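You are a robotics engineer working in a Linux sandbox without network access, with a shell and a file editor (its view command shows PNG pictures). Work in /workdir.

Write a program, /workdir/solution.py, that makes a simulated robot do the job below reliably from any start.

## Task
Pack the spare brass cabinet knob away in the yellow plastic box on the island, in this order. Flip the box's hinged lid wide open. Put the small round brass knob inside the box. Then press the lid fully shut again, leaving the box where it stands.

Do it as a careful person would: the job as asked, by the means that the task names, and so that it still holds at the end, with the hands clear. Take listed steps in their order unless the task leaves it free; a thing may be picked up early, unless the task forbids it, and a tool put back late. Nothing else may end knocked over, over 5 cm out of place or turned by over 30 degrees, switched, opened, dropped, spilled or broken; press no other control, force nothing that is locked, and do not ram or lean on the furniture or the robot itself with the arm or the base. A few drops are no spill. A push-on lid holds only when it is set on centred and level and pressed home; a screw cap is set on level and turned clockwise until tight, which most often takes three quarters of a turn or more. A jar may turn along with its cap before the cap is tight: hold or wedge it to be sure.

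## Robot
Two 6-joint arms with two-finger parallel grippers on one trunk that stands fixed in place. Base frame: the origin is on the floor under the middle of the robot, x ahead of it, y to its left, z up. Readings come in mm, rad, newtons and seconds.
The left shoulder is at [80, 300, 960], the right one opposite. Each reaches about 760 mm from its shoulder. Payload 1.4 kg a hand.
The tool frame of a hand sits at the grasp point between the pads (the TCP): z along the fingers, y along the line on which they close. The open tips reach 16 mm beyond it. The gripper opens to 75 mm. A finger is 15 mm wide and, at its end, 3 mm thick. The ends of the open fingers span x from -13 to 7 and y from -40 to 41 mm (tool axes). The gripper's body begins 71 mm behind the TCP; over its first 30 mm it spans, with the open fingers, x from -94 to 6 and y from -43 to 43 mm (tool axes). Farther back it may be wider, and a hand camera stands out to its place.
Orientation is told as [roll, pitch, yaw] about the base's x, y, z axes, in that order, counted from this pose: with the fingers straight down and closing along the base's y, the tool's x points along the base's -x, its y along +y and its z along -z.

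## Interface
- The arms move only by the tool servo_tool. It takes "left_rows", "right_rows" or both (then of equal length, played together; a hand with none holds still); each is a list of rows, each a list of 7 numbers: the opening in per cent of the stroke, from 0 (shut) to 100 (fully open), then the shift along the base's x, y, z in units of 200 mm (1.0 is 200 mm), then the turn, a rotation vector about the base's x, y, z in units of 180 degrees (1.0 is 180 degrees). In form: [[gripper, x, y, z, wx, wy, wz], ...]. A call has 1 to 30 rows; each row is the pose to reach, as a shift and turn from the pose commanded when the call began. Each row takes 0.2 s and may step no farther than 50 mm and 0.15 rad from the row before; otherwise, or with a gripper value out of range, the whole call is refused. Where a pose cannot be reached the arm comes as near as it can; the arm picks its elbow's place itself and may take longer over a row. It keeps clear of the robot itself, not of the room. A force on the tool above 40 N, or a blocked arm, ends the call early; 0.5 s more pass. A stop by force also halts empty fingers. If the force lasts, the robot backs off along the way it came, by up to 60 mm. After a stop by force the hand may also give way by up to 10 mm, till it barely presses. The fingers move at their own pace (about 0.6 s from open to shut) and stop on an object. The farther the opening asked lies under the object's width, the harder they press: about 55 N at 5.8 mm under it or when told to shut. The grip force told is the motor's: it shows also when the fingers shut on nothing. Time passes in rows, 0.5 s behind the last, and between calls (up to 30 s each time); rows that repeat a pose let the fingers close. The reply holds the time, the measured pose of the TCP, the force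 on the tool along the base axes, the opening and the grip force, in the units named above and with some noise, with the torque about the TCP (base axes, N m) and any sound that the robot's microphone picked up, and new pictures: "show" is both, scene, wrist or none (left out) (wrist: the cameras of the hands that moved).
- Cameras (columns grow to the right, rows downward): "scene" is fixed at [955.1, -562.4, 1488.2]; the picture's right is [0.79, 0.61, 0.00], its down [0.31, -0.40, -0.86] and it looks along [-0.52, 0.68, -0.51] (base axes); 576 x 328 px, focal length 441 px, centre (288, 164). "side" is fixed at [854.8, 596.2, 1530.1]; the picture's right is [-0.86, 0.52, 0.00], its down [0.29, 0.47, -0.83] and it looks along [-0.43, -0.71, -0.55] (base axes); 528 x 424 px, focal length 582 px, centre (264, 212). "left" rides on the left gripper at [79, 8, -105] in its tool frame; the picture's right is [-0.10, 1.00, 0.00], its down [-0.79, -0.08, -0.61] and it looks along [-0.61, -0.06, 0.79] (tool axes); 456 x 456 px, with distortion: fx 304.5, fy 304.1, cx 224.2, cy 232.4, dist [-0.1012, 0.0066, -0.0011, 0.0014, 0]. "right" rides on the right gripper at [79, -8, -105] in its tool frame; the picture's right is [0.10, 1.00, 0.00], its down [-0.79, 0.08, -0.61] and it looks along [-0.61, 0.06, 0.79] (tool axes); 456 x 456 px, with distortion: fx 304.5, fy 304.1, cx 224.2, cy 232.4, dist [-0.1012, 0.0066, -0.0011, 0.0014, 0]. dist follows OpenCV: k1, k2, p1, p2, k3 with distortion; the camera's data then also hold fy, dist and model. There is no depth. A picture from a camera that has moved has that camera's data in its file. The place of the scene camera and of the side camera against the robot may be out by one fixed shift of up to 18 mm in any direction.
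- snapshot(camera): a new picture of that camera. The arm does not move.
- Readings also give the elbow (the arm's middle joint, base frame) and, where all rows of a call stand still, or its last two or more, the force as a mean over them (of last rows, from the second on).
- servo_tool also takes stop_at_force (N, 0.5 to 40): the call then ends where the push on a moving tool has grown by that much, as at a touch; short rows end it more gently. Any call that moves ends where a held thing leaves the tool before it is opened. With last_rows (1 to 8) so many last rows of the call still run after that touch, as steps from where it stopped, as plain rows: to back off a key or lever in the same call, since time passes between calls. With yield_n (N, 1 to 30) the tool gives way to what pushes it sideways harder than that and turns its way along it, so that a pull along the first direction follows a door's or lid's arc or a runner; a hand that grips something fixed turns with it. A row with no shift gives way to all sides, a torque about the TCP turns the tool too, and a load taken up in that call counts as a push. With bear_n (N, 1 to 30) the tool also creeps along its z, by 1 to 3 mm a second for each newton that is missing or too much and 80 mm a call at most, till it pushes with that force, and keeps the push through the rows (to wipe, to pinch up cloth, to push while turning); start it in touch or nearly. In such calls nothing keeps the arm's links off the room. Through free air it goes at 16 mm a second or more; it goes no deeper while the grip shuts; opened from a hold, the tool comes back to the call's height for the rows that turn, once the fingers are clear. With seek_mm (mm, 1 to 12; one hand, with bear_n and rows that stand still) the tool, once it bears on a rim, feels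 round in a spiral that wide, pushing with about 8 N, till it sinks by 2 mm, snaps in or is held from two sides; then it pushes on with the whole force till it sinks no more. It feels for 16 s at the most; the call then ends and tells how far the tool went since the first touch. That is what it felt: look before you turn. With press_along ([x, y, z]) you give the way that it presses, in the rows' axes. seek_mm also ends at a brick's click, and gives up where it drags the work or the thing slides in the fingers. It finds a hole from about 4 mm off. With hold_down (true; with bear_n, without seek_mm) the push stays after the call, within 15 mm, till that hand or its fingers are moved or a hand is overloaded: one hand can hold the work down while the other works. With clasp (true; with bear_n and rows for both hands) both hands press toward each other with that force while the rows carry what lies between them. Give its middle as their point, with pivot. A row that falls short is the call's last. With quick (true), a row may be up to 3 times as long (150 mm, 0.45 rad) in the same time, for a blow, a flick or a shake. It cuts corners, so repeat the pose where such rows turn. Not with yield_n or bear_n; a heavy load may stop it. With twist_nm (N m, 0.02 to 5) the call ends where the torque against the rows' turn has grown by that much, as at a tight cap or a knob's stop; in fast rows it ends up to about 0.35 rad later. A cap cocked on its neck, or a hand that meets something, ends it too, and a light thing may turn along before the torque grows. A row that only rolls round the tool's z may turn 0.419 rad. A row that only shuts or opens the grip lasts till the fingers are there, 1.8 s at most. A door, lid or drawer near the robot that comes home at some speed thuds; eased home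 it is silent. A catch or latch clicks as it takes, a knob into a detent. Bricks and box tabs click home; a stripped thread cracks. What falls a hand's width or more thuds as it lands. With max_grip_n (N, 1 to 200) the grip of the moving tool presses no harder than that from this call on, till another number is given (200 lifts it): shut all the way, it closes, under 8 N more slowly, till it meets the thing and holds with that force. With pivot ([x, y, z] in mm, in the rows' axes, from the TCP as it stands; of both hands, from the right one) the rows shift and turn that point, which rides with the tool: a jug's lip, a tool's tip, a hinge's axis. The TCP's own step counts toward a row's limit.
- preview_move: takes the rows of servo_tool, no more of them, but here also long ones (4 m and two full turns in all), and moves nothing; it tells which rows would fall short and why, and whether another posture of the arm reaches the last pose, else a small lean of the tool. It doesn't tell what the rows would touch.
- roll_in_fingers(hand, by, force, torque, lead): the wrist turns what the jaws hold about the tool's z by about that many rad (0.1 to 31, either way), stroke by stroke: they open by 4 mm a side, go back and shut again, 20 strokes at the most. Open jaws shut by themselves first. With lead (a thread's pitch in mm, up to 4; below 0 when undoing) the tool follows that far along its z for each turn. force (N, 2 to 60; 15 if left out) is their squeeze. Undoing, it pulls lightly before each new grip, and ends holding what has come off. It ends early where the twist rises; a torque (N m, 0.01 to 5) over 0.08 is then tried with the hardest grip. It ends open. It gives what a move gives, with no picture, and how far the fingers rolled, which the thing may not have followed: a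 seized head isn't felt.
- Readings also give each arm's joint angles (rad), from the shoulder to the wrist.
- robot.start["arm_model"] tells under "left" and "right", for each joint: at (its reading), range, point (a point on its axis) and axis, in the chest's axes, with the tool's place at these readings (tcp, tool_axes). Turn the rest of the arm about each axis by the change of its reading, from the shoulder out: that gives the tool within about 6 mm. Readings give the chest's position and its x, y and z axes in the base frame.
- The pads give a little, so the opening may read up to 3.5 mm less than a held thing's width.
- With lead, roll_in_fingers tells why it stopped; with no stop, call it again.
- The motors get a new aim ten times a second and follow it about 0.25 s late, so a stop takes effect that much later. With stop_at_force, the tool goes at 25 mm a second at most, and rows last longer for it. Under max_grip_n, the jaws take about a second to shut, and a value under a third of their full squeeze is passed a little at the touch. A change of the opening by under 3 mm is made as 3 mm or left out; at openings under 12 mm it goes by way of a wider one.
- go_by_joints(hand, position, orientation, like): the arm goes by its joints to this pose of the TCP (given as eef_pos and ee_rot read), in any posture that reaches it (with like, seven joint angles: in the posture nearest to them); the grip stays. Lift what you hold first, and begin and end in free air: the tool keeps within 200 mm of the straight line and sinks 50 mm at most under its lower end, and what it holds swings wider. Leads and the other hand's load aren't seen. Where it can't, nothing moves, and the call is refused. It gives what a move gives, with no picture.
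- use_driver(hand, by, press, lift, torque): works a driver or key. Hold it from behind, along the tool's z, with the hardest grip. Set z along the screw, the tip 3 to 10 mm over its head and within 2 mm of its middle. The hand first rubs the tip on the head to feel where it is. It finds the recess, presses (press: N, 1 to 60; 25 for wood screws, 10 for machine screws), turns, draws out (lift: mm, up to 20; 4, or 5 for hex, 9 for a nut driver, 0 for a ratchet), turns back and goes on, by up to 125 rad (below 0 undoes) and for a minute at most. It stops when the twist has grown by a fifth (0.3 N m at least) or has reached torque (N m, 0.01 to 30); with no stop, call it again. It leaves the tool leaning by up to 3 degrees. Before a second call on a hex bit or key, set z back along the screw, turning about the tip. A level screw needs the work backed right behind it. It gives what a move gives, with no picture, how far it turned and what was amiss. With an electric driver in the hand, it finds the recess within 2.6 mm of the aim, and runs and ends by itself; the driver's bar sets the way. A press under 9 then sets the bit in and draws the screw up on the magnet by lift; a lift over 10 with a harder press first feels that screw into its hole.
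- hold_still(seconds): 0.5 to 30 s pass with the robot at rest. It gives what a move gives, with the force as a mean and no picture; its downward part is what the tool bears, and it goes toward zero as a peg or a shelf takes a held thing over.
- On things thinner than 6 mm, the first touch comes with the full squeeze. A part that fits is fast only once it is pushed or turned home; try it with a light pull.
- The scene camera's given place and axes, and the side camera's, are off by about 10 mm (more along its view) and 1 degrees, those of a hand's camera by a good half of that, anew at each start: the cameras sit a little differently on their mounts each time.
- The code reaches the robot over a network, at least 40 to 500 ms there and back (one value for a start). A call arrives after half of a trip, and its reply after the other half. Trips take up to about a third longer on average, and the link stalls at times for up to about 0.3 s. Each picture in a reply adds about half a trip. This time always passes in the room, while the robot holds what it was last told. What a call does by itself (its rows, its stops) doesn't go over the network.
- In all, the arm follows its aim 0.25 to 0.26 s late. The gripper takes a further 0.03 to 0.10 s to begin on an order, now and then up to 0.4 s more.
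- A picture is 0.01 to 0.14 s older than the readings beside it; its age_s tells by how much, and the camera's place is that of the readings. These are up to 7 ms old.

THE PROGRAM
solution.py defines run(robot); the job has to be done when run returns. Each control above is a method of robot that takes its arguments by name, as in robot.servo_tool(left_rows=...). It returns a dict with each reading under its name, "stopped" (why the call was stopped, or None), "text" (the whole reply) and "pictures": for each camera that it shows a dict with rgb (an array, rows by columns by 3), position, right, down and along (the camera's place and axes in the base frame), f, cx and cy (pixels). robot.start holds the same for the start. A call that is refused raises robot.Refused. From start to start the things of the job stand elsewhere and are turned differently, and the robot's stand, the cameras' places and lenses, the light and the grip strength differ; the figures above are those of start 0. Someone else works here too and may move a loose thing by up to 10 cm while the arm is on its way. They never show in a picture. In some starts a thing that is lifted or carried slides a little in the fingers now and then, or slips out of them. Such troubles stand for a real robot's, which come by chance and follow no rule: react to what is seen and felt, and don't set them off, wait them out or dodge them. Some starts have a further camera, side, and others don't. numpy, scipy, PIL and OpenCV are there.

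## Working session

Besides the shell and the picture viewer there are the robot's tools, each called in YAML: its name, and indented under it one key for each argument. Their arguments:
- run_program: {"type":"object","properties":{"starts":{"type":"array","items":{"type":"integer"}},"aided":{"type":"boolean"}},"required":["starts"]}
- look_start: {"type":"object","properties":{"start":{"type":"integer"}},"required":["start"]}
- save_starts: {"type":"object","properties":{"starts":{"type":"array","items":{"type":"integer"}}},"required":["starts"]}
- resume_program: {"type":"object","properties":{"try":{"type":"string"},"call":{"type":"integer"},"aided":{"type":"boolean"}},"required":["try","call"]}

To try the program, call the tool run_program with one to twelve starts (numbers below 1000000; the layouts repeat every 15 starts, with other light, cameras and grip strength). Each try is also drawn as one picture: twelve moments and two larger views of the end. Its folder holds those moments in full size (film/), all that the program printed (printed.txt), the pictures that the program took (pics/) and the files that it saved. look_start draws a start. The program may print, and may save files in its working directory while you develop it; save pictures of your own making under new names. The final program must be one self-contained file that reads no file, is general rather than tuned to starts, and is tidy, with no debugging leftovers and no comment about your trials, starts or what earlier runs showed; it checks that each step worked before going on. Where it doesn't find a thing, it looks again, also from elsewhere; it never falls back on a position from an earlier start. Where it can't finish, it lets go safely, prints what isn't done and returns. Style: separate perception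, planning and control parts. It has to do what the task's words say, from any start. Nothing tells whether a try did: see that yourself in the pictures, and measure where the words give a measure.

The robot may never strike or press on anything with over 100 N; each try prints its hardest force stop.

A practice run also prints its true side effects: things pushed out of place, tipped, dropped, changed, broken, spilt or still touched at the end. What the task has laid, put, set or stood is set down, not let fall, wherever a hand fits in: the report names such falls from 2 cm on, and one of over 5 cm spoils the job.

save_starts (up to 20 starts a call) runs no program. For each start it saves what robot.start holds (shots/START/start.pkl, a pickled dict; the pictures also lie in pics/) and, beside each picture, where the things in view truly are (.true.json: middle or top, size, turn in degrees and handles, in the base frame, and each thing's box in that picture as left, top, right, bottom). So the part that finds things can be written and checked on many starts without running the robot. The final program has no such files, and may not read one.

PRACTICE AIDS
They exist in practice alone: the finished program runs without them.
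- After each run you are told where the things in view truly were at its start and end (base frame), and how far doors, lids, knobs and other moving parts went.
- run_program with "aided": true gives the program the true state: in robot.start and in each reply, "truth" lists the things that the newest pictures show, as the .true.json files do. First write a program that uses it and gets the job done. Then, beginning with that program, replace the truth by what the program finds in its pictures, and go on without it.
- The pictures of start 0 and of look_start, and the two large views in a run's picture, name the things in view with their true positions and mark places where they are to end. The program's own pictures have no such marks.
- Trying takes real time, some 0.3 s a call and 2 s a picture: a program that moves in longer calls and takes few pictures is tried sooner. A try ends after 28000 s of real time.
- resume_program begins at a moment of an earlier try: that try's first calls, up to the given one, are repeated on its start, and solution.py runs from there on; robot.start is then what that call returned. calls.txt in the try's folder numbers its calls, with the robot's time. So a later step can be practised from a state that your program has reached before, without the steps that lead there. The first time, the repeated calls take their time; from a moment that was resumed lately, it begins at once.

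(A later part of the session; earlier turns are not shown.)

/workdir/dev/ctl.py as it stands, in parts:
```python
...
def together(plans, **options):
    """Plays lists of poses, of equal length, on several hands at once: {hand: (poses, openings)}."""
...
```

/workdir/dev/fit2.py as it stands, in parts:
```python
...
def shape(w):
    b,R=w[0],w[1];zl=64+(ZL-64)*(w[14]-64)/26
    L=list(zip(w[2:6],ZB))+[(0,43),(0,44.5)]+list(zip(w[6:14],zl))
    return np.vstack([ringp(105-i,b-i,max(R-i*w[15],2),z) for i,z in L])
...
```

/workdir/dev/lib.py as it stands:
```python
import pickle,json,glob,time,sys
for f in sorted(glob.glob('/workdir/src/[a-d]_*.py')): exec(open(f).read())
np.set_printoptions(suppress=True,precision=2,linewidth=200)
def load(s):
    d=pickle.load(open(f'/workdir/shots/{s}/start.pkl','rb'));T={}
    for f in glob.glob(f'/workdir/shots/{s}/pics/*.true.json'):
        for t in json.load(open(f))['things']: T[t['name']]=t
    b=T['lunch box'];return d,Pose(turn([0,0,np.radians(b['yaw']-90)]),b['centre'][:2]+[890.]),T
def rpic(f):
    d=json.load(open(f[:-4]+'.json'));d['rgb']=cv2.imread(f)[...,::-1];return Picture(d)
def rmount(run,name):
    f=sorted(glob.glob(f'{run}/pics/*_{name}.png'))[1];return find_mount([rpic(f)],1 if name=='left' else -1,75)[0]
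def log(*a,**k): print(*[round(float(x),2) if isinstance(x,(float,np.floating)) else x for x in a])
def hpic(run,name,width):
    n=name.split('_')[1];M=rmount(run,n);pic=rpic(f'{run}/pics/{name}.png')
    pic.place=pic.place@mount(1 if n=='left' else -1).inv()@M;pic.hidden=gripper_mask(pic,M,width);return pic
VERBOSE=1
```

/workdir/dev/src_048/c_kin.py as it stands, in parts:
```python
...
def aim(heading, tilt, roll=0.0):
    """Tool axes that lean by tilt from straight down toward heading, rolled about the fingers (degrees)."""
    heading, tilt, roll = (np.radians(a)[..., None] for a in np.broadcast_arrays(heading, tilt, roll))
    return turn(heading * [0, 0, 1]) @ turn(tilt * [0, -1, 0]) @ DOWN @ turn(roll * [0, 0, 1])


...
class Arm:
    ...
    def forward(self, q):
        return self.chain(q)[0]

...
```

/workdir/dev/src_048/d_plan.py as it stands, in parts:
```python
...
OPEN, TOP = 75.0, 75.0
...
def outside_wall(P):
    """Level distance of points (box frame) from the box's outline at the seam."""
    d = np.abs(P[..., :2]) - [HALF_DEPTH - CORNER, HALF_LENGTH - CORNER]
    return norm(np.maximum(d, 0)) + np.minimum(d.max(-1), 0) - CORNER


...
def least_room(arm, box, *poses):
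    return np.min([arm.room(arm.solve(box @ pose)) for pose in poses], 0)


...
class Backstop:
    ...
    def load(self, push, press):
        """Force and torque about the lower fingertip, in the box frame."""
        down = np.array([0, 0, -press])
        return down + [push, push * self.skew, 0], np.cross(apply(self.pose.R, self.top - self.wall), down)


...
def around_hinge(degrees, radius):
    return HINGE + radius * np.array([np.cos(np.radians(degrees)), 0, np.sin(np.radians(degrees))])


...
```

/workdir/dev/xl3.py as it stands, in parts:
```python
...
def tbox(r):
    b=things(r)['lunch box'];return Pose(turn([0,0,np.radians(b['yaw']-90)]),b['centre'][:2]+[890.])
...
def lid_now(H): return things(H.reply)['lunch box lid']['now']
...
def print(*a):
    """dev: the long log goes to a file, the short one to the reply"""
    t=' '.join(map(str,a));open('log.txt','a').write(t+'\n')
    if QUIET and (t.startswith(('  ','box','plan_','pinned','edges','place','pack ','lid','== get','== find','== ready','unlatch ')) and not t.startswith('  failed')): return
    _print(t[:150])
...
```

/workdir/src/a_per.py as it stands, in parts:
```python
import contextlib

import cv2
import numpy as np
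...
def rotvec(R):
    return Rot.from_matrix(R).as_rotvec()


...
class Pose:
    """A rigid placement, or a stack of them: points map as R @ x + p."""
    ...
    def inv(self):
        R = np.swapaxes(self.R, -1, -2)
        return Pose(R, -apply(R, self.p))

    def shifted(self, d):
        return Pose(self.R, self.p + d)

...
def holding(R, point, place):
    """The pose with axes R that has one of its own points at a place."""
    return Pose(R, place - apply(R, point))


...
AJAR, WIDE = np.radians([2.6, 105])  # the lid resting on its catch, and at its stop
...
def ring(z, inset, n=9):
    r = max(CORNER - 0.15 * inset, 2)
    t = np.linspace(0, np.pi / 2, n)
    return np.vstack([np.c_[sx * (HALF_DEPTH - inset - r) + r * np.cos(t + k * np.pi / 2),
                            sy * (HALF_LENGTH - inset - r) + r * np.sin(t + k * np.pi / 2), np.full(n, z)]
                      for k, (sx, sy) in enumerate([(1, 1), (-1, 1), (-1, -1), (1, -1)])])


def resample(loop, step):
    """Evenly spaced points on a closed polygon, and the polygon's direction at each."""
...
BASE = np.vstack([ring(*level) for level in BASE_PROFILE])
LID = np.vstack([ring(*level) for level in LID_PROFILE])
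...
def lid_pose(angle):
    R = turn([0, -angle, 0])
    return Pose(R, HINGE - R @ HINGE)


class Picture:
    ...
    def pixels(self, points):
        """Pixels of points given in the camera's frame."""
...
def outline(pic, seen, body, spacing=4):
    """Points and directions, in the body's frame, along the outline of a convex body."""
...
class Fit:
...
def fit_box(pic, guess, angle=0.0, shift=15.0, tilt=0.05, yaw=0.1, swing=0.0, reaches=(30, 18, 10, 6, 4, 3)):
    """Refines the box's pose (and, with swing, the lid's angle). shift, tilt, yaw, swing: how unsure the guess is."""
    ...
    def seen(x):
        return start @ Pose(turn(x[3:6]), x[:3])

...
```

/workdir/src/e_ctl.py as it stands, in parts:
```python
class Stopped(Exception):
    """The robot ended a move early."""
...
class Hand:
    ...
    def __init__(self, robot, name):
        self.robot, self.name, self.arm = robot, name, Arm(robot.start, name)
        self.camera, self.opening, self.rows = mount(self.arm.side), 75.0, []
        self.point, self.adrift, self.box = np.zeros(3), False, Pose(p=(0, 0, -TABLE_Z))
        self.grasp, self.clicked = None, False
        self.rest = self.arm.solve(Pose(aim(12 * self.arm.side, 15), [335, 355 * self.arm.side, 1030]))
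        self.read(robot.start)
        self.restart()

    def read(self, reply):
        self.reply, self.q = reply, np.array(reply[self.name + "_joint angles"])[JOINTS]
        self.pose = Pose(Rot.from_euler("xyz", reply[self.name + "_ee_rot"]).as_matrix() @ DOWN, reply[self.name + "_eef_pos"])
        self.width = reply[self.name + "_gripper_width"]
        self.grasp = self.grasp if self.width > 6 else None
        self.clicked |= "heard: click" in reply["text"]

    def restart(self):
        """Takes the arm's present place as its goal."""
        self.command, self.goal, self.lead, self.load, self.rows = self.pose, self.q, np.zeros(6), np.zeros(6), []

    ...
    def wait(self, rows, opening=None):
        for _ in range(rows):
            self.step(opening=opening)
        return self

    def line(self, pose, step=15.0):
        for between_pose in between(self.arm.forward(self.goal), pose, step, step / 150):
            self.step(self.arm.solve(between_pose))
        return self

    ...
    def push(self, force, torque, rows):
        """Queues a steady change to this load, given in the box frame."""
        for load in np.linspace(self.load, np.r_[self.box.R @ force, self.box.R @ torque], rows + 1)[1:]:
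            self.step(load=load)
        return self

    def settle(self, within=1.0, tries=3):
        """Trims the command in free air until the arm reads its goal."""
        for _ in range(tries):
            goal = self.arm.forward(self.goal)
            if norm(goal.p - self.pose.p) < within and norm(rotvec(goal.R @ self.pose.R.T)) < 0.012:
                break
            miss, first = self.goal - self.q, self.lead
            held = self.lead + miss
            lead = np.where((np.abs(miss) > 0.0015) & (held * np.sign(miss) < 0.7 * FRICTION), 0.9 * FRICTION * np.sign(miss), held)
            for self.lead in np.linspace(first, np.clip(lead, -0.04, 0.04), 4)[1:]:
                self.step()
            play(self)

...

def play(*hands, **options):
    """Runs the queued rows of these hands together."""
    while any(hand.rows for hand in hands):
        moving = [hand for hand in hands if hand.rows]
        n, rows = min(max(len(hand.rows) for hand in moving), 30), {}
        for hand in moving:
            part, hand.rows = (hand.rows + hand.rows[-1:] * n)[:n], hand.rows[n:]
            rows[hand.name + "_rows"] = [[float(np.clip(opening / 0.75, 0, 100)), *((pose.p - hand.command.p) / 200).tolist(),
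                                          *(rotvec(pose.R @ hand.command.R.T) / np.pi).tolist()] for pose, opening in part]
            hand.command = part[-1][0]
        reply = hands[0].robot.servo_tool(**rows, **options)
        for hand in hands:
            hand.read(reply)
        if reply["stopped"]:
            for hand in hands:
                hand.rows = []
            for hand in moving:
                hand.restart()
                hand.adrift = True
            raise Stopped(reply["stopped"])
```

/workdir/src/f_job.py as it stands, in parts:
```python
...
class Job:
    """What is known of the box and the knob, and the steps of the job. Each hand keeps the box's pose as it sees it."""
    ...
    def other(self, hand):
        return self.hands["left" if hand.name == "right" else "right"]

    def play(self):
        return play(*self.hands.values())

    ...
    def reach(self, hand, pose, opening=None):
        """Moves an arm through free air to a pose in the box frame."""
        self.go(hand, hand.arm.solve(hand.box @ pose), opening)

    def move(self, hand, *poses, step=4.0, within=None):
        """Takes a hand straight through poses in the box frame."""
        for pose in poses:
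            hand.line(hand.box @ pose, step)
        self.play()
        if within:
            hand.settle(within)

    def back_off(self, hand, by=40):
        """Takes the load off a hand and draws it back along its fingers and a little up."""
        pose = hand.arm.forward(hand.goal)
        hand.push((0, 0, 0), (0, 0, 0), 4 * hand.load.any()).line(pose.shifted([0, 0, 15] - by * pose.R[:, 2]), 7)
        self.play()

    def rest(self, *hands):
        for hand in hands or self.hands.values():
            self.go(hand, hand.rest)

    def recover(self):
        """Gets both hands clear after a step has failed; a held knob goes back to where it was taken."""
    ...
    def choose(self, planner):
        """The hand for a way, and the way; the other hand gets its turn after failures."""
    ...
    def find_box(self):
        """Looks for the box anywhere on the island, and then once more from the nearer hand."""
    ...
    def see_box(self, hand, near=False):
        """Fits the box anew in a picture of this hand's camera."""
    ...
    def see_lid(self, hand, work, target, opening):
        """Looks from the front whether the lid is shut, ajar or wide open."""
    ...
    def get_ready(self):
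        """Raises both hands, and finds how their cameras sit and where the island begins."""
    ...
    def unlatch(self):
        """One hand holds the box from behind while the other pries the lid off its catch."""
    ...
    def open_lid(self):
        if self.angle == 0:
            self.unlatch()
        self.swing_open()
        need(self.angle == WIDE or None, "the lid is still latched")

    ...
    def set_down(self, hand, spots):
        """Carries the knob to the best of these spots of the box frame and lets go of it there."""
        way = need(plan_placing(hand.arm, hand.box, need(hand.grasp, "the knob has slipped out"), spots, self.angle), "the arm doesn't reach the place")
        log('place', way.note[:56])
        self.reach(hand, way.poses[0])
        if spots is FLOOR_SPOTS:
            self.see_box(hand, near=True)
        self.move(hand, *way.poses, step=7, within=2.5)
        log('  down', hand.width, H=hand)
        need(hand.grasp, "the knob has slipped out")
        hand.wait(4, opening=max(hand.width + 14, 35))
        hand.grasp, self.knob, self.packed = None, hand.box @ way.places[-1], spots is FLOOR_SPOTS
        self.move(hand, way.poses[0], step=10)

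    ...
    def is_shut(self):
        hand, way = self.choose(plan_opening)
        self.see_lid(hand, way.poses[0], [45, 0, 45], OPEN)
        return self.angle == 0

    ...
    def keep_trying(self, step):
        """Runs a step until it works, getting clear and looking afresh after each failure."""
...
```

View /workdir/dev/m.png

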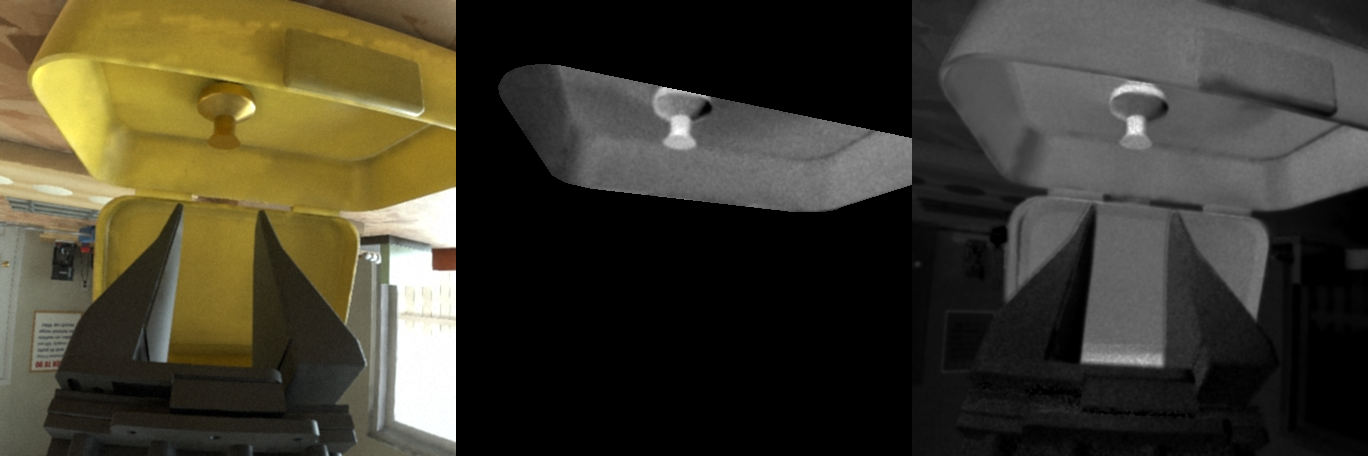

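```bash
cd /workdir; cat > dev/mm.py <<'E'
import sys,cv2,numpy as np,glob
# mm.py run cols size name...
run,c,S=sys.argv[1],int(sys.argv[2]),int(sys.argv[3]);ims=[]
for n in sys.argv[4:]:
    f=sorted(glob.glob(f'/workdir/runs/{run}/{n}*.png') if '/' in n else glob.glob(f'/workdir/runs/{run}/pics/{n}*.png'))[0]
    im=cv2.imread(f);k=S/max(im.shape[:2]);im=cv2.resize(im,None,fx=k,fy=k,interpolation=cv2.INTER_AREA if k<1 else cv2.INTER_CUBIC)
    t=np.zeros((S,S,3),np.uint8);t[:im.shape[0],:im.shape[1]]=im[:S,:S];cv2.putText(t,f.split('/')[-1][:-4],(2,12),0,0.45,(255,0,255),1);ims.append(t)
while len(ims)%c: ims.append(0*ims[0])
cv2.imwrite('/workdir/dev/m.png',np.vstack([np.hstack(ims[i:i+c]) for i in range(0,len(ims),c)]))
E
python3 dev/mm.py 049_start24 4 380 049 053 061 167 172 175 177 181; ls runs/049_start24/film
```

```text
00_0s.png
01_35s.png
02_58s.png
03_98s.png
04_134s.png
05_169s.png
06_244s.png
07_295s.png
08_390s.png
09_502s.png
10_538s.png
11_581s.png
```

View /workdir/dev/m.png

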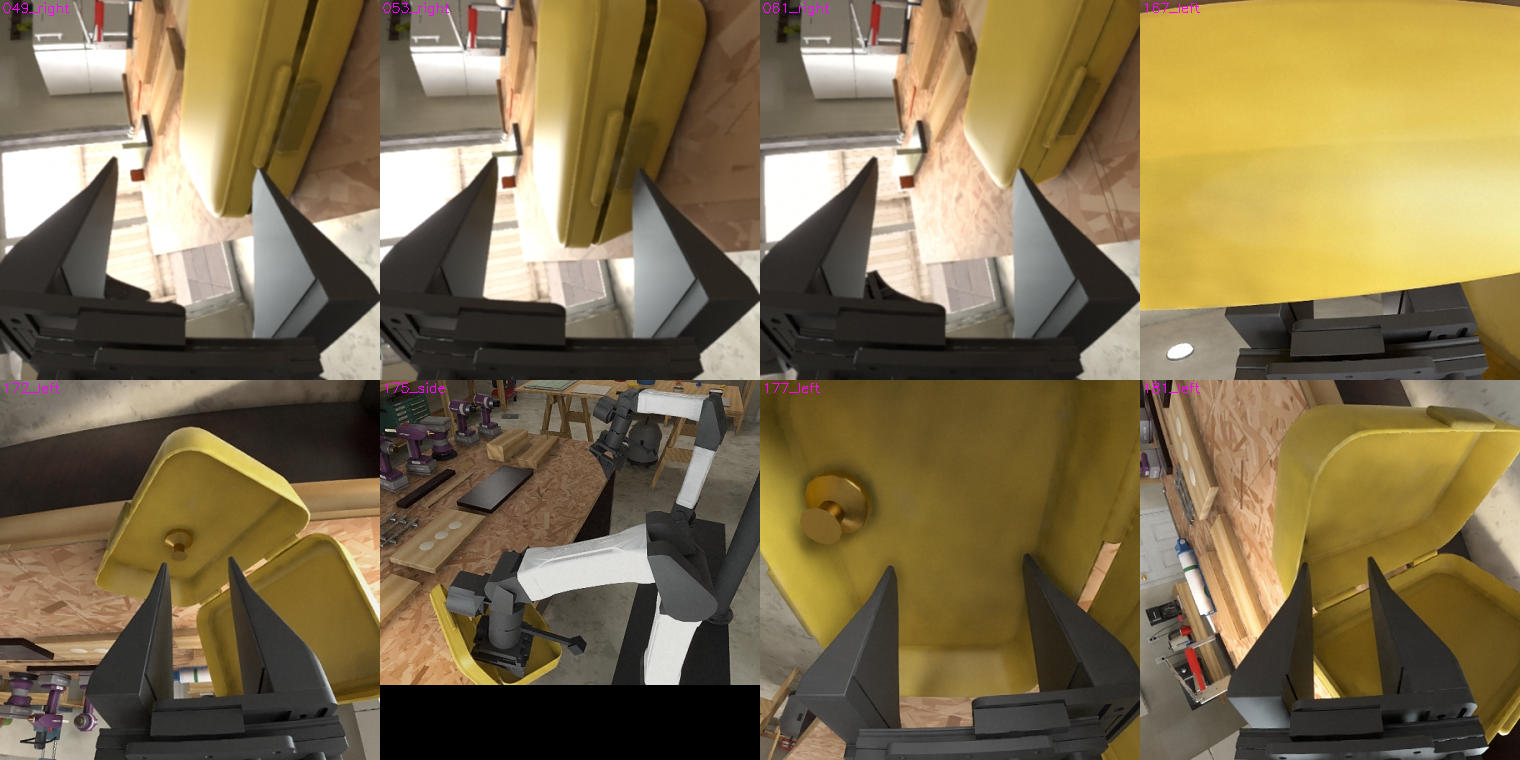

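```bash
cd /workdir; python3 - <<'E'
import glob,json
r='runs/049_start24'
snaps=[l.split() for l in open(r+'/calls.txt') if 'snapshot' in l]
pics=[f.split('/')[-1][:-4] for f in sorted(glob.glob(r+'/pics/*.png'))][4:]
print(len(snaps),len(pics))
for s,p in list(zip(snaps,pics))[26:46]:
    d=json.load(open(f'{r}/pics/{p}.json'));print(s[0],s[1],p,[round(v) for v in d['position']],[round(v,2) for v in d['along']])
E
sed -n '112,140p' runs/049_start24/calls.txt | tr '\n' ';'; python3 dev/mm.py 049_start24 4 380 147 152 155 160 film/06 film/07 170 174
```

```text
99 99
97 219.3 123_left [361, 58, 1019] [0.9, -0.4, -0.2]
102 236.8 129_left [403, 78, 1070] [0.9, -0.39, -0.19]
104 244.0 132_left [395, 48, 1042] [0.96, -0.29, -0.06]
106 246.9 134_left [333, -19, 1016] [0.64, -0.73, -0.22]
108 249.2 136_left [359, -102, 994] [0.53, -0.85, 0.08]
113 255.3 141_left [353, -98, 955] [0.54, -0.84, 0.07]
118 261.1 147_left [357, -102, 930] [0.53, -0.85, 0.06]
123 266.1 152_left [354, -96, 927] [0.54, -0.84, 0.06]
126 268.7 155_left [356, -100, 933] [0.54, -0.84, 0.07]
130 279.5 160_left [491, 167, 987] [0.6, -0.8, -0.0]
136 288.3 167_left [503, 170, 938] [0.57, -0.82, 0.03]
139 295.2 170_scene [1334, -369, 1706] [-0.79, 0.25, -0.56]
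141 298.4 172_left [192, 310, 1082] [0.88, -0.07, -0.48]
143 303.1 174_scene [1334, -369, 1706] [-0.79, 0.25, -0.56]
144 305.2 175_side [146, 635, 1522] [0.27, -0.74, -0.61]
146 312.4 177_left [342, 361, 1010] [0.4, -0.56, -0.72]
149 325.4 181_left [215, 411, 1067] [0.82, 0.03, -0.58]
152 332.9 184_scene [1334, -369, 1706] [-0.79, 0.25, -0.56]
153 334.2 185_side [146, 635, 1522] [0.27, -0.74, -0.61]
155 336.3 187_right [190, -319, 1164] [0.88, -0.02, -0.47]
112 255.1 s servo_tool;113 255.3 s snapshot;114 257.0 s servo_tool;115 258.3 s servo_tool;116 259.5 s servo_tool;117 260.9 s servo_tool;118 261.1 s snapshot;119 262.2 s servo_tool;120 263.4 s servo_tool;121 264.7 s servo_tool;122 266.0 s servo_tool;123 266.1 s snapshot;124 267.3 s servo_tool;125 268.5 s servo_tool;126 268.7 s snapshot;127 271.0 s servo_tool;128 272.9 s servo_tool;129 279.4 s servo_tool;130 279.5 s snapshot;131 282.9 s servo_tool;132 284.1 s servo_tool;133 285.4 s servo_tool;134 286.7 s servo_tool;135 288.2 s servo_tool;136 288.3 s snapshot;137 291.1 s servo_tool;138 295.0 s servo_tool;139 295.2 s snapshot;140 298.2 s servo_tool;
```

View /workdir/dev/m.png

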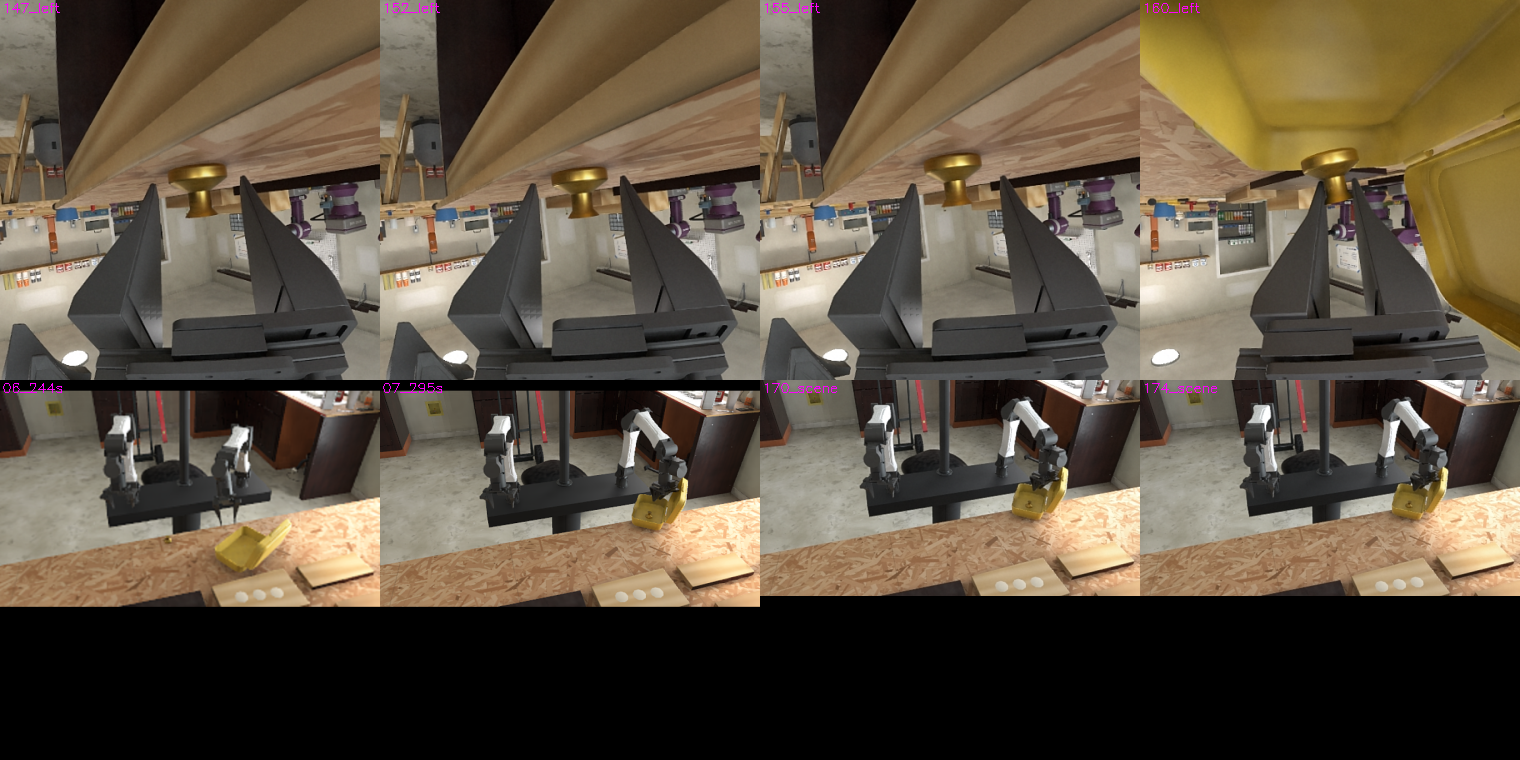

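```bash
cd /workdir; cat > solution.py <<'E'
def run(robot):
    r=robot.start
    print(repr(r['stopped']));print('\n'.join(l for l in r['text'].split('\n') if not l.startswith(('right_','chest'))))
    import numpy as np
    print([[round(v,2) for v in x] for x in r['arm_model']['left']['range']] if 'arm_model' in r else None)
    for z in (0.02,0.05,0.25):
        print(robot.preview_move(left_rows=[[50,0,0,z,0,0,0]])['text'][:400])
E
```

```text
(no output)
```

resume_program:
  try: "049_start24"
  call: 135

```text
start 24: the program ran to its end; ended at 289 s after 3 calls; force stops 0; side effects: lunch box was pushed out of place; picture: runs/050_start24/film.png
truly, at the start (base frame, mm): lunch box lid middle [529.0, 27.0, 957.0], turned to -0.0 degrees (shut 0.0, open 105.0); brass cabinet knob middle [437.0, -201.0, 903.0], turned 1.0 degrees; lunch box middle [531.0, 29.0, 911.0], turned -53.0 degrees
truly, at the end (base frame, mm): lunch box lid middle [673.0, 122.0, 1000.0], turned to 105.0 degrees (shut 0.0, open 105.0); brass cabinet knob middle [579.0, 62.0, 907.0], turned 8.0 degrees; lunch box middle [577.0, 66.0, 912.0], turned -60.0 degrees; patched filler panel middle [790.0, 30.0, 899.0], turned 92.0 degrees; shelf edge with loose banding middle [760.0, 350.0, 899.0], turned 90.0 degrees; cabinet bar pull middle [930.0, 50.0, 896.0], turned 90.0 degrees; cabinet bar pull middle [975.0, 50.0, 896.0], turned 93.0 degrees; undrilled drawer front middle [790.0, -320.0, 899.0], turned 88.0 degrees; cabinet bar pull middle [1020.0, 50.0, 896.0], turned 96.0 degrees
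truly, parts that move: lunch box lid turns from 0 (shut) to 105 (open) degrees: -0 at the start, -0 to 105 on the way, 105 at the end
None
t: 288.2
left_eef_pos: [578.7, 61.7, 940.4]
left_ee_rot: [0.028, -0.948, -0.922]
left_wrist_force: [1.3, -0.9, 0.6]
left_wrist_torque: [0.04, 0.01, 0.0]
left_gripper_width: 34.5
left_finger_force: 0.1
left_joint angles: [0.33, 0.613, 0.0, 1.417, 0.243, 1.126, -0.368]
left_elbow: [223.0, 243.7, 1175.9]
left hand out of reach, approached as far as the arm can: row 1 (row 1: the arm can't take that pose from this posture; short by 0.0 mm and 0.052 rad)
left joints allow a turn about the tool's z of: [1.571, -2.443]
[[-2.58, 3.02], [-1.54, 2.06], [0.0, 0.0], [0.03, 3.05], [-1.54, 1.54], [0.03, 3.11], [-2.06, 2.06]]
every row is in reach
every row is in reach
every row is in reach
```

```bash
cd /workdir; cat > solution.py <<'E'
def show(r): print(repr(r['stopped']),' | '.join(l for l in r['text'].split('\n') if l.startswith(('t:','left_eef','left_ee','left_j','left_grip','left ','left_wrist_f'))))
def run(robot):
    show(robot.start)
    for o in (0,46.7):
        print(o,robot.preview_move(left_rows=[[o,0,0,0,0,0,0]]*4+[[o,0,0,0.05*k,0,0,0] for k in range(1,6)])['text'][:300])
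    show(robot.servo_tool(left_rows=[[0,0,0,0,0,0,0]]*2))
    show(robot.servo_tool(left_rows=[[46.7,0,0,0,0,0,0]]*4))
    show(robot.servo_tool(left_rows=[[46.7,0,0,0.05*k,0,0,0] for k in range(1,6)]))
E
```

```text
(no output)
```

resume_program:
  try: "049_start24"
  call: 134

```text
start 24: the program ran to its end; ended at 291 s after 5 calls; force stops 0; side effects: lunch box was pushed out of place; picture: runs/051_start24/film.png
truly, at the start (base frame, mm): lunch box lid middle [529.0, 27.0, 957.0], turned to -0.0 degrees (shut 0.0, open 105.0); brass cabinet knob middle [437.0, -201.0, 903.0], turned 1.0 degrees; lunch box middle [531.0, 29.0, 911.0], turned -53.0 degrees
truly, at the end (base frame, mm): lunch box lid middle [673.0, 122.0, 1000.0], turned to 105.0 degrees (shut 0.0, open 105.0); brass cabinet knob middle [579.0, 62.0, 907.0], turned 8.0 degrees; lunch box middle [577.0, 66.0, 912.0], turned -60.0 degrees; patched filler panel middle [790.0, 30.0, 899.0], turned 92.0 degrees; shelf edge with loose banding middle [760.0, 350.0, 899.0], turned 90.0 degrees; cabinet bar pull middle [930.0, 50.0, 896.0], turned 90.0 degrees; cabinet bar pull middle [975.0, 50.0, 896.0], turned 93.0 degrees
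truly, parts that move: lunch box lid turns from 0 (shut) to 105 (open) degrees: -0 at the start, -0 to 105 on the way, 105 at the end
None t: 286.7 | left_eef_pos: [577.3, 62.6, 937.9] | left_ee_rot: [0.019, -0.939, -0.915] | left_wrist_force: [-5.6, 1.1, 1.5] | left_gripper_width: 15.5 | left_joint angles: [0.33, 0.614, 0.0, 1.419, 0.25, 1.127, -0.37] | left joints allow a turn about the tool's z of: [1.571, -2.443]
0 every row is in reach
46.7 every row is in reach
None t: 288.1 | left_eef_pos: [577.4, 62.6, 938.0] | left_ee_rot: [0.019, -0.939, -0.915] | left_wrist_force: [-6.7, 1.5, 2.2] | left_gripper_width: 15.5 | left_joint angles: [0.33, 0.614, 0.0, 1.419, 0.25, 1.127, -0.37] | left joints allow a turn about the tool's z of: [1.571, -2.443]
None t: 289.6 | left_eef_pos: [578.5, 61.6, 940.4] | left_ee_rot: [0.028, -0.948, -0.921] | left_wrist_force: [1.8, -1.2, 1.4] | left_gripper_width: 34.5 | left_joint angles: [0.33, 0.613, 0.0, 1.417, 0.243, 1.126, -0.368] | left hand out of reach, approached as far as the arm can: row 1 (row 1: the arm can't take that pose from this posture; short by 0.0 mm and 0.052 rad) | left joints allow a turn about the tool's z of: [1.571, -2.443]
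None t: 291.3 | left_eef_pos: [570.2, 67.1, 956.2] | left_ee_rot: [0.002, -0.925, -0.901] | left_wrist_force: [-0.6, 0.7, -3.5] | left_gripper_width: 34.5 | left_joint angles: [0.325, 0.579, 0.0, 1.393, 0.33, 1.122, -0.372] | left joints allow a turn about the tool's z of: [1.571, -2.443]
```

```bash
cd /workdir; python3 - <<'E'
import cv2,numpy as np
def c(f,x0,y0,x1,y1,S=500):
    im=cv2.imread(f)[y0:y1,x0:x1];return cv2.resize(im,(S,S),interpolation=cv2.INTER_CUBIC)
P='runs/049_start24/pics/'
cv2.imwrite('dev/m.png',np.hstack([c(P+'053_right.png',190,90,390,290),c(P+'123_left.png',80,40,330,290),c(P+'129_left.png',0,0,456,456)]))
E
head -n 42 runs/049_start20/log.txt | tail -n 35| cut -c1-130; grep -h "^plan_opening" runs/0[34]*/printed.txt runs/049*/log.txt | awk '{print $2,$14}' | sort | uniq -c | tr '\n' ';'; grep -h "lifted" runs/04[4-8]*/printed.txt runs/049*/log.txt | awk '{print $3,$NF}' | tr '\n' ';'
```

```text
== ready_knob 16.2
unlatch right -1 49.0 9.0 room 0.42 spare 41 lead 82 gap 45 w 36.0 skew 0 
pinned [ 0.9  0.2 -5.1]  |box 0,0,0 0d knob 534,-195,903 t0 lid -0.0
  miss [-0.7  0.7 -2.4]  |box 1,0,0 0d lid -0.0
  miss [-0.4  1.4 -1.8]  |box 1,0,0 0d lid -0.0
open_lid: stopped in row 5 (left hand): the held thing left the tool; the commanded pose is now the measured one
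  failed  |box -6,-4,0 3d lid 2.6
box [ 2.1 12.3] -1.04 0.92 80 0.12 0.0
box [-7.2 -3.8] -2.14 0.81 85 0.0 0.0
unlatch right -1 49.0 9.0 room 0.38 spare 39 lead 72 gap 49 w 36.0 skew 0 
pinned [  8.5 -71.   49.2]  |box -6,-4,0 3d lid 2.6
  miss [ 1.4 -0.8 -0.1]  |box -1,0,0 2d lid 3.4
pried 17 3.54  |box 25,25,0 -4d lid 2.6
plan_opening right r 1.87 room 0.40 spare 30 clear 40 low 28 tilt 80 z [-
  fit r 0.52 83 [-2.7 10.1 -8.3] [ 2.9 -0.3 -2.6] 0.0
lid 0.0 3.85  |box 25,25,0 -4d lid 2.6
  fit r 0.46 77 [-5.1  0.7 -1.4] [ 0.4  0.8 -1.1] 2.6
  lifted  |box 31,31,0 -4d lid 8.3
  swung  |box 68,76,0 -5d lid 62.4
open_lid: the box is not where it was
  failed  |box -3,12,0 -19d lid 29.0
box [ 3.5 14.6] -0.08 0.87 75 -0.18 0.05
box [-3.  -1.5] -2.13 0.85 180 0.0 0.05
plan_opening left r 1.81 room 0.31 spare 44 clear 39 low 35 tilt 75 z [-
lid 0.0 None  |box -4,12,0 -19d lid 2.6 left hand out of reach, approached as far as the arm can: row 2 (row 2: joint 4 at its end
  lifted  |box -4,12,0 -19d lid 2.6 left hand out of reach, approached as far as the arm can: row 14 (row 14: joint 4 at its e
  swung  |box -4,12,0 -19d lid 2.6 left hand out of reach, approached as far as the arm can: row 1 (row 1: joint 4 at its end
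lid 0.0 None  |box -4,12,0 -19d lid 2.6
open_lid: the lid is not wide open
  failed  |box -4,12,0 -19d lid 2.6
box [ 2.8 12.3] -0.98 0.9 77 0.24 0.05
box [-8.3 -1.1] -1.12 0.91 125 0.0 0.05
plan_opening left r 1.81 room 0.29 spare 46 clear 39 low 35 tilt 75 z [-
open_lid: the box is not where it was
  failed  |box 36,-31,0 -22d lid 2.6
      6 left 70;     12 left 75;      1 left 80;      3 right 70;      3 right 75;      1 right 80;-5,6,0 10.6;-1,-5,0 10.6;-2,2,1 8.8;1,0,0 11.1;-2,-1,0 11.8;-6,4,1 10.1;0,0,0 11.1;31,31,0 8.3;-4,12,0 e;41,-29,0 7.6;1,-1,1 8.8;4,5,0 10.5;47,38,0 8.6;-2,-3,0 10.8;-1,4,0 10.2;
```

View /workdir/dev/m.png

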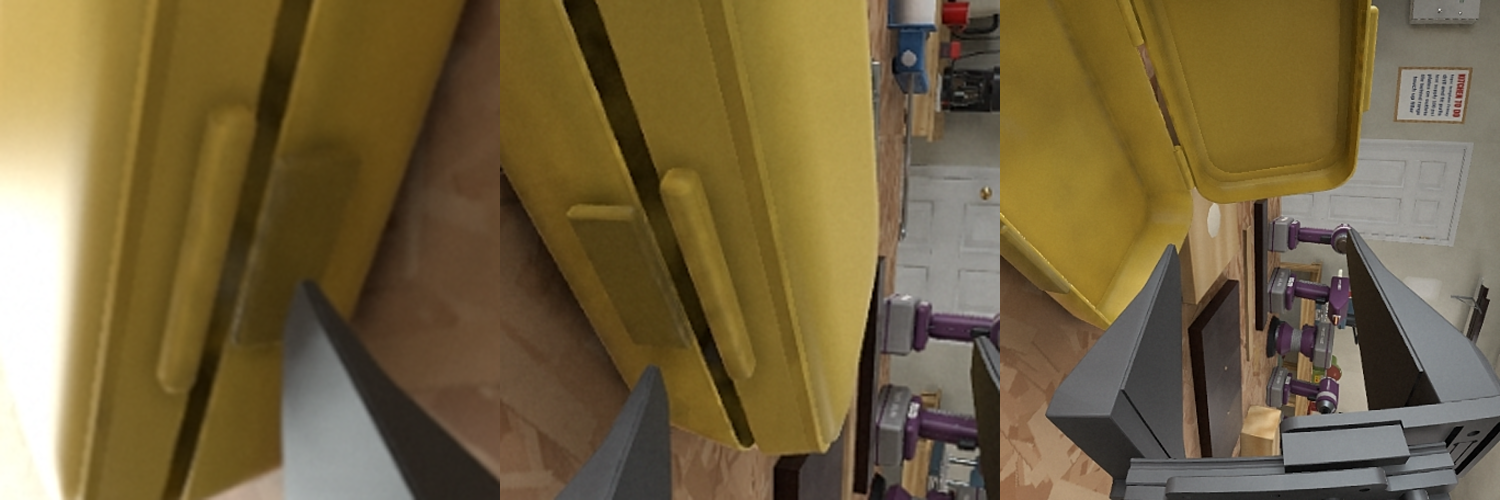

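```bash
cd /workdir; ls runs/049_start20/pics | grep png | sed -n 14,34p | tr '\n' ' '; cat > dev/p9.py <<'E'
exec(open('dev/lib.py').read())
def draw(pic,F,k=2):
    im=cv2.resize(pic.rgb[...,::-1],None,fx=k,fy=k,interpolation=cv2.INTER_CUBIC).copy();seen=pic.place.inv()@F.pose
    def pl(P,c):
        X=seen@P;X=X[X[:,2]>8]
        for p in pic.pixels(X): cv2.circle(im,tuple(int(round((v+.5)*k-.5)) for v in p),1,c,-1)
    L=lid_pose(F.angle)
    front=lambda P:P[P[:,0]>40]
    pl(front(resample(ring(43.5,0),4)[0]),(0,0,255));pl(L@front(resample(ring(45.5,0),4)[0]),(255,0,0))
    pl(L@np.array([(74.3,y,46.5) for y in range(-35,36,4)]),(255,255,255))
    for pl_,b in ((Pose(),BASE),(L,LID)): pl(pl_@outline(pic,seen@pl_,b)[0],(255,0,255))
    return im
if __name__=='__main__':
    ims=[]
    for run,lay,name,sh in (('049_start24',9,'053_right',(0,0)),('049_start24',9,'123_left',(46,37))):
        d,B,T=load(lay);pic=hpic('runs/'+run,name,75);B=B.shifted([*sh,0])
        F=fit_box(pic,B);F=fit_box(pic,F.pose,AJAR,tilt=0.02,yaw=0.04);print(F.support,F.count);ims.append(draw(pic,F)[:700])
    cv2.imwrite('dev/m.png',np.hstack(ims))
E
python3 dev/p9.py
```

```text
034_right.png 042_right.png 053_scene.png 055_left.png 058_left.png 068_right.png 075_right.png 080_right.png 085_right.png 092_right.png 097_right.png 104_right.png 109_scene.png 111_left.png 113_left.png 119_left.png 125_left.png 128_scene.png 130_left.png 132_left.png 136_scene.png 0.5771428571428572 101
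0.9171270718232044 166
```

View /workdir/dev/m.png

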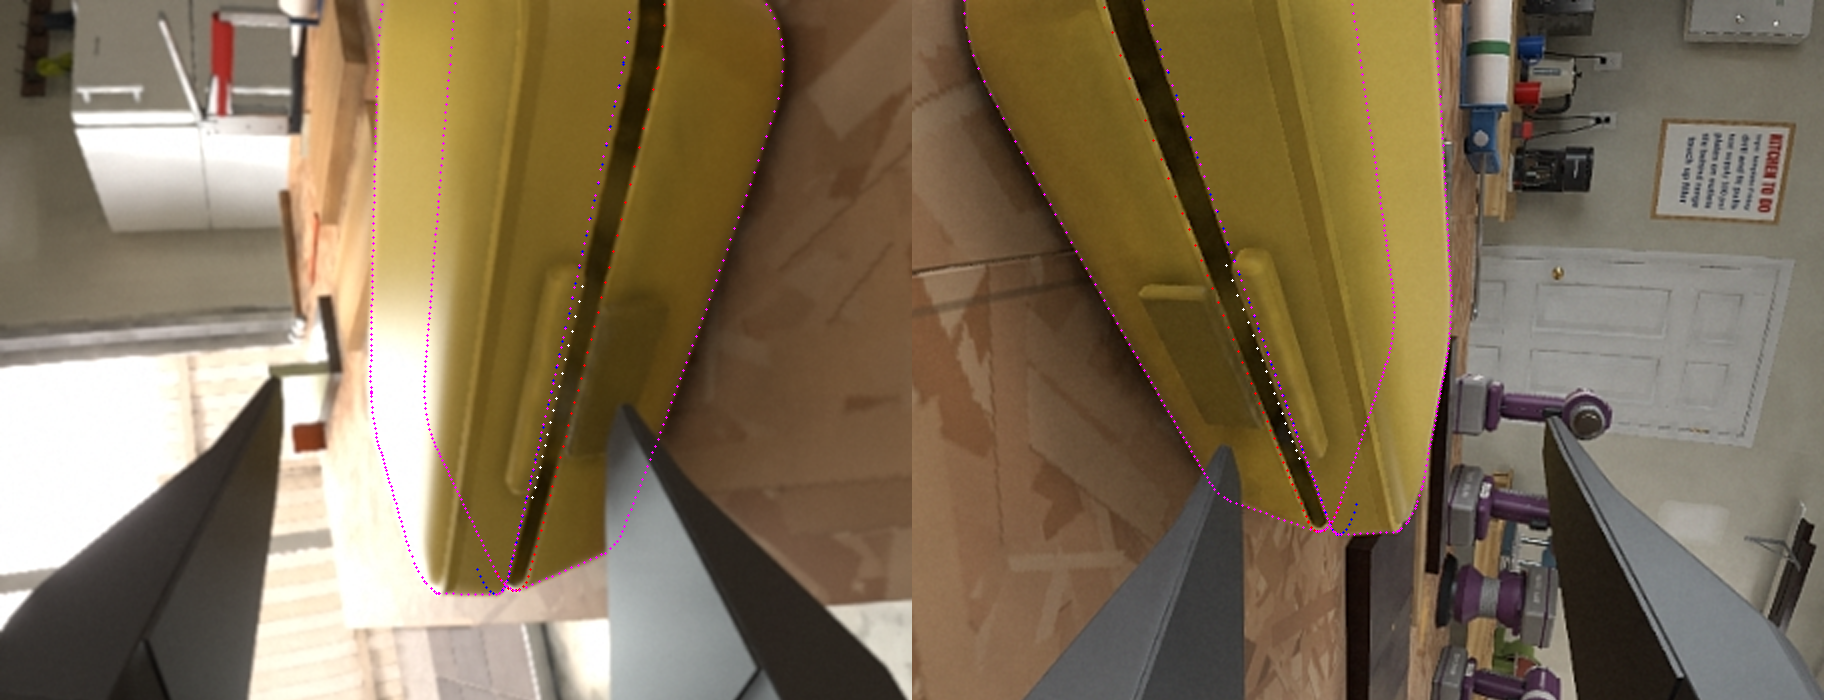

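```bash
cd /workdir; cat > dev/ed.py <<'E'
class F:
    def __init__(s,f): s.f='/workdir/src/'+f;s.s=open(s.f).read()
    def sub(s,a,b):
        assert a in s.s,a
        s.s=s.s.replace(a,b,1);s.save();return s
    def cut(s,a,b,new):
        i=s.s.index(a);j=s.s.index(b,i+1) if b else len(s.s)
        s.s=s.s[:i]+new+s.s[j:];s.save();return s
    def save(s): open(s.f,'w').write(s.s)
E
python3 - <<'E'
import sys;sys.path.insert(0,'dev')
from ed import F
F('a_per.py').sub('import contextlib\n','import contextlib\nimport re\n')
F('e_ctl.py').cut('def play(',None,'''def play(*hands, **options):
    """Runs the queued rows of these hands together. A call that a row ended by falling a little short is taken up again."""
    robot = hands[0].robot
    while any(hand.rows for hand in hands):
        moving = [hand for hand in hands if hand.rows]
        n = min(max(len(hand.rows) for hand in moving), 30)
        parts = {hand: (hand.rows + hand.rows[-1:] * n)[:n] for hand in moving}
        try:
            reply = robot.servo_tool(**{hand.name + "_rows": hand.relative(part) for hand, part in parts.items()}, **options)
            for hand in hands:
                hand.read(reply)
            short = re.search(r"out of reach.*?row (\\d+).*?short by ([\\d.]+) mm", reply["text"])
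            log_short(reply, n, moving)
            if reply["stopped"] or (short and float(short[2]) > 5):
                raise Stopped(reply["stopped"] or short[0])
        except (Stopped, robot.Refused):
            for hand in moving:
                hand.restart(adrift=True)
            raise
        played = int(short[1]) if short else n
        for hand, part in parts.items():
            hand.command, hand.rows, hand.adrift = part[played - 1][0], hand.rows[played:], hand.adrift or bool(short)
''').sub('''    def restart(self):
        """Takes the arm's present place as its goal."""
''','''    def restart(self, adrift):
        """Takes the arm's present place as its goal."""
        self.adrift = adrift
''').sub('        self.restart()\n','        self.restart(adrift=False)\n').sub('self.point, self.adrift, self.box = np.zeros(3), False, Pose','self.point, self.box = np.zeros(3), Pose').sub('''    def settle(self''','''    def relative(self, rows):
        """Queued rows as the robot takes them."""
        return [[float(np.clip(opening / 0.75, 0, 100)), *((pose.p - self.command.p) / 200).tolist(),
                 *(rotvec(pose.R @ self.command.R.T) / np.pi).tolist()] for pose, opening in rows]

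    def settle(self''')
F('f_job.py').cut('    def back_off(','    def rest(','''    def back_off(self, hand, by=40):
        """Takes the load off a hand and draws it back along its fingers, or straight up if they are down beside or in the box."""
        pose = hand.arm.forward(hand.goal)
        tips = hand.box.inv() @ pose @ [0, 0, 16]
        low = tips[2] < 55 and (self.angle > 1 or outside_wall(tips) > 35)
        hand.push((0, 0, 0), (0, 0, 0), 4 * hand.load.any())
        hand.line(pose.shifted([0, 0, 70] if low else [0, 0, 15] - by * pose.R[:, 2]), 7)
        self.play()

''').sub('''        if self.angle == 0:
            self.unlatch()
''','''        if self.angle == 0 and (self.attempt == 0 or self.is_shut()):
            self.unlatch()
''').sub('''        hand.wait(4, opening=max(hand.width + 14, 35))
''','''        hand.wait(4, opening=max(hand.width + 14, 35))
        self.play()
''')
E
cat >> dev/xl3.py <<'E'
def log_short(r,n,moving):
    for l in r['text'].split('\n'):
        if 'out of reach' in l: print('SHORT',r['t'],n,[h.name for h in moving],l[:5],l[52:])
E
cat > dev/e1.py <<'E'
def run(robot):
    job=Job(robot);job.get_ready();job.find_box();job.keep_trying(job.unlatch)
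    seed=int(abs(job.box.p[1]));rng=np.random.default_rng(seed)
    PATHS=dict(old=[(92,0,42),(70,0,41),(69,0,45),(66,0,51)]+[around_hinge(*a) for a in [(6,134),(12,130),(20,126),(30,122)]],
               flat=[(92,0,43),(72,0,42),(67,0,46),(60,0,50),(55,0,56)]+[around_hinge(*a) for a in [(12,125),(20,123),(30,122)]])
    hand,way=job.choose(plan_opening)
    z=way.poses[0].R[:,2];yaw=np.degrees(np.arctan2(-z[1],-z[0]));side=np.sign(way.point[1])
    print('hand',hand.name,round(yaw),way.note[40:62])
    trials=[(p,t,e) for e in ((0,0),(3,2),(0,-3)) for t in (60,68,76) for p in PATHS]
    for k in rng.permutation(len(trials)):
        p,tilt,e=trials[k]
        try:
            job.see_lid(hand,way.poses[0],[45,0,45],OPEN)
            if job.angle==0: job.rest();job.find_box();job.keep_trying(job.unlatch);job.rest(job.other(hand));job.see_lid(hand,way.poses[0],[45,0,45],OPEN)
            R=aim(180+yaw,tilt,-90*side);poses=[holding(R,way.point,np.array(q)+[e[0],0,e[1]]) for q in PATHS[p]]
            if least_room(hand.arm,hand.box,*poses)<0.02: print(p,tilt,'reach');continue
            job.reach(hand,poses[0]);hand.settle(2);job.see_box(hand,near=True);b=tbox(hand.reply)
            job.move(hand,*poses[:6],step=3);d1=-(b.inv()@tbox(hand.reply)).p[0];l1=lid_now(hand)
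            job.move(hand,*poses[6:],step=8);d2=-(b.inv()@tbox(hand.reply)).p[0];l2=lid_now(hand)
            job.move(hand,*poses[-2:2:-1],step=6);job.move(hand,poses[2].shifted([6,0,0]),poses[0],step=3);d3=-(b.inv()@tbox(hand.reply)).p[0]
            print('T',p,tilt,e[0],e[1],'%.0f %.0f %.0f'%(d1,d2,d3),'L%.0f %.0f'%(l1,l2))
        except job.troubles as t:
            print(p,tilt,str(t)[:60]);job.recover();job.find_box()
E
echo "QUIET=1" >> dev/e1.py; sed -i "s/t.startswith(('  ',/t.startswith(('T ','  ',/" dev/xl3.py; sh dev/mk.sh e1; python3 -c "import solution"
```

```text
(no output)
```

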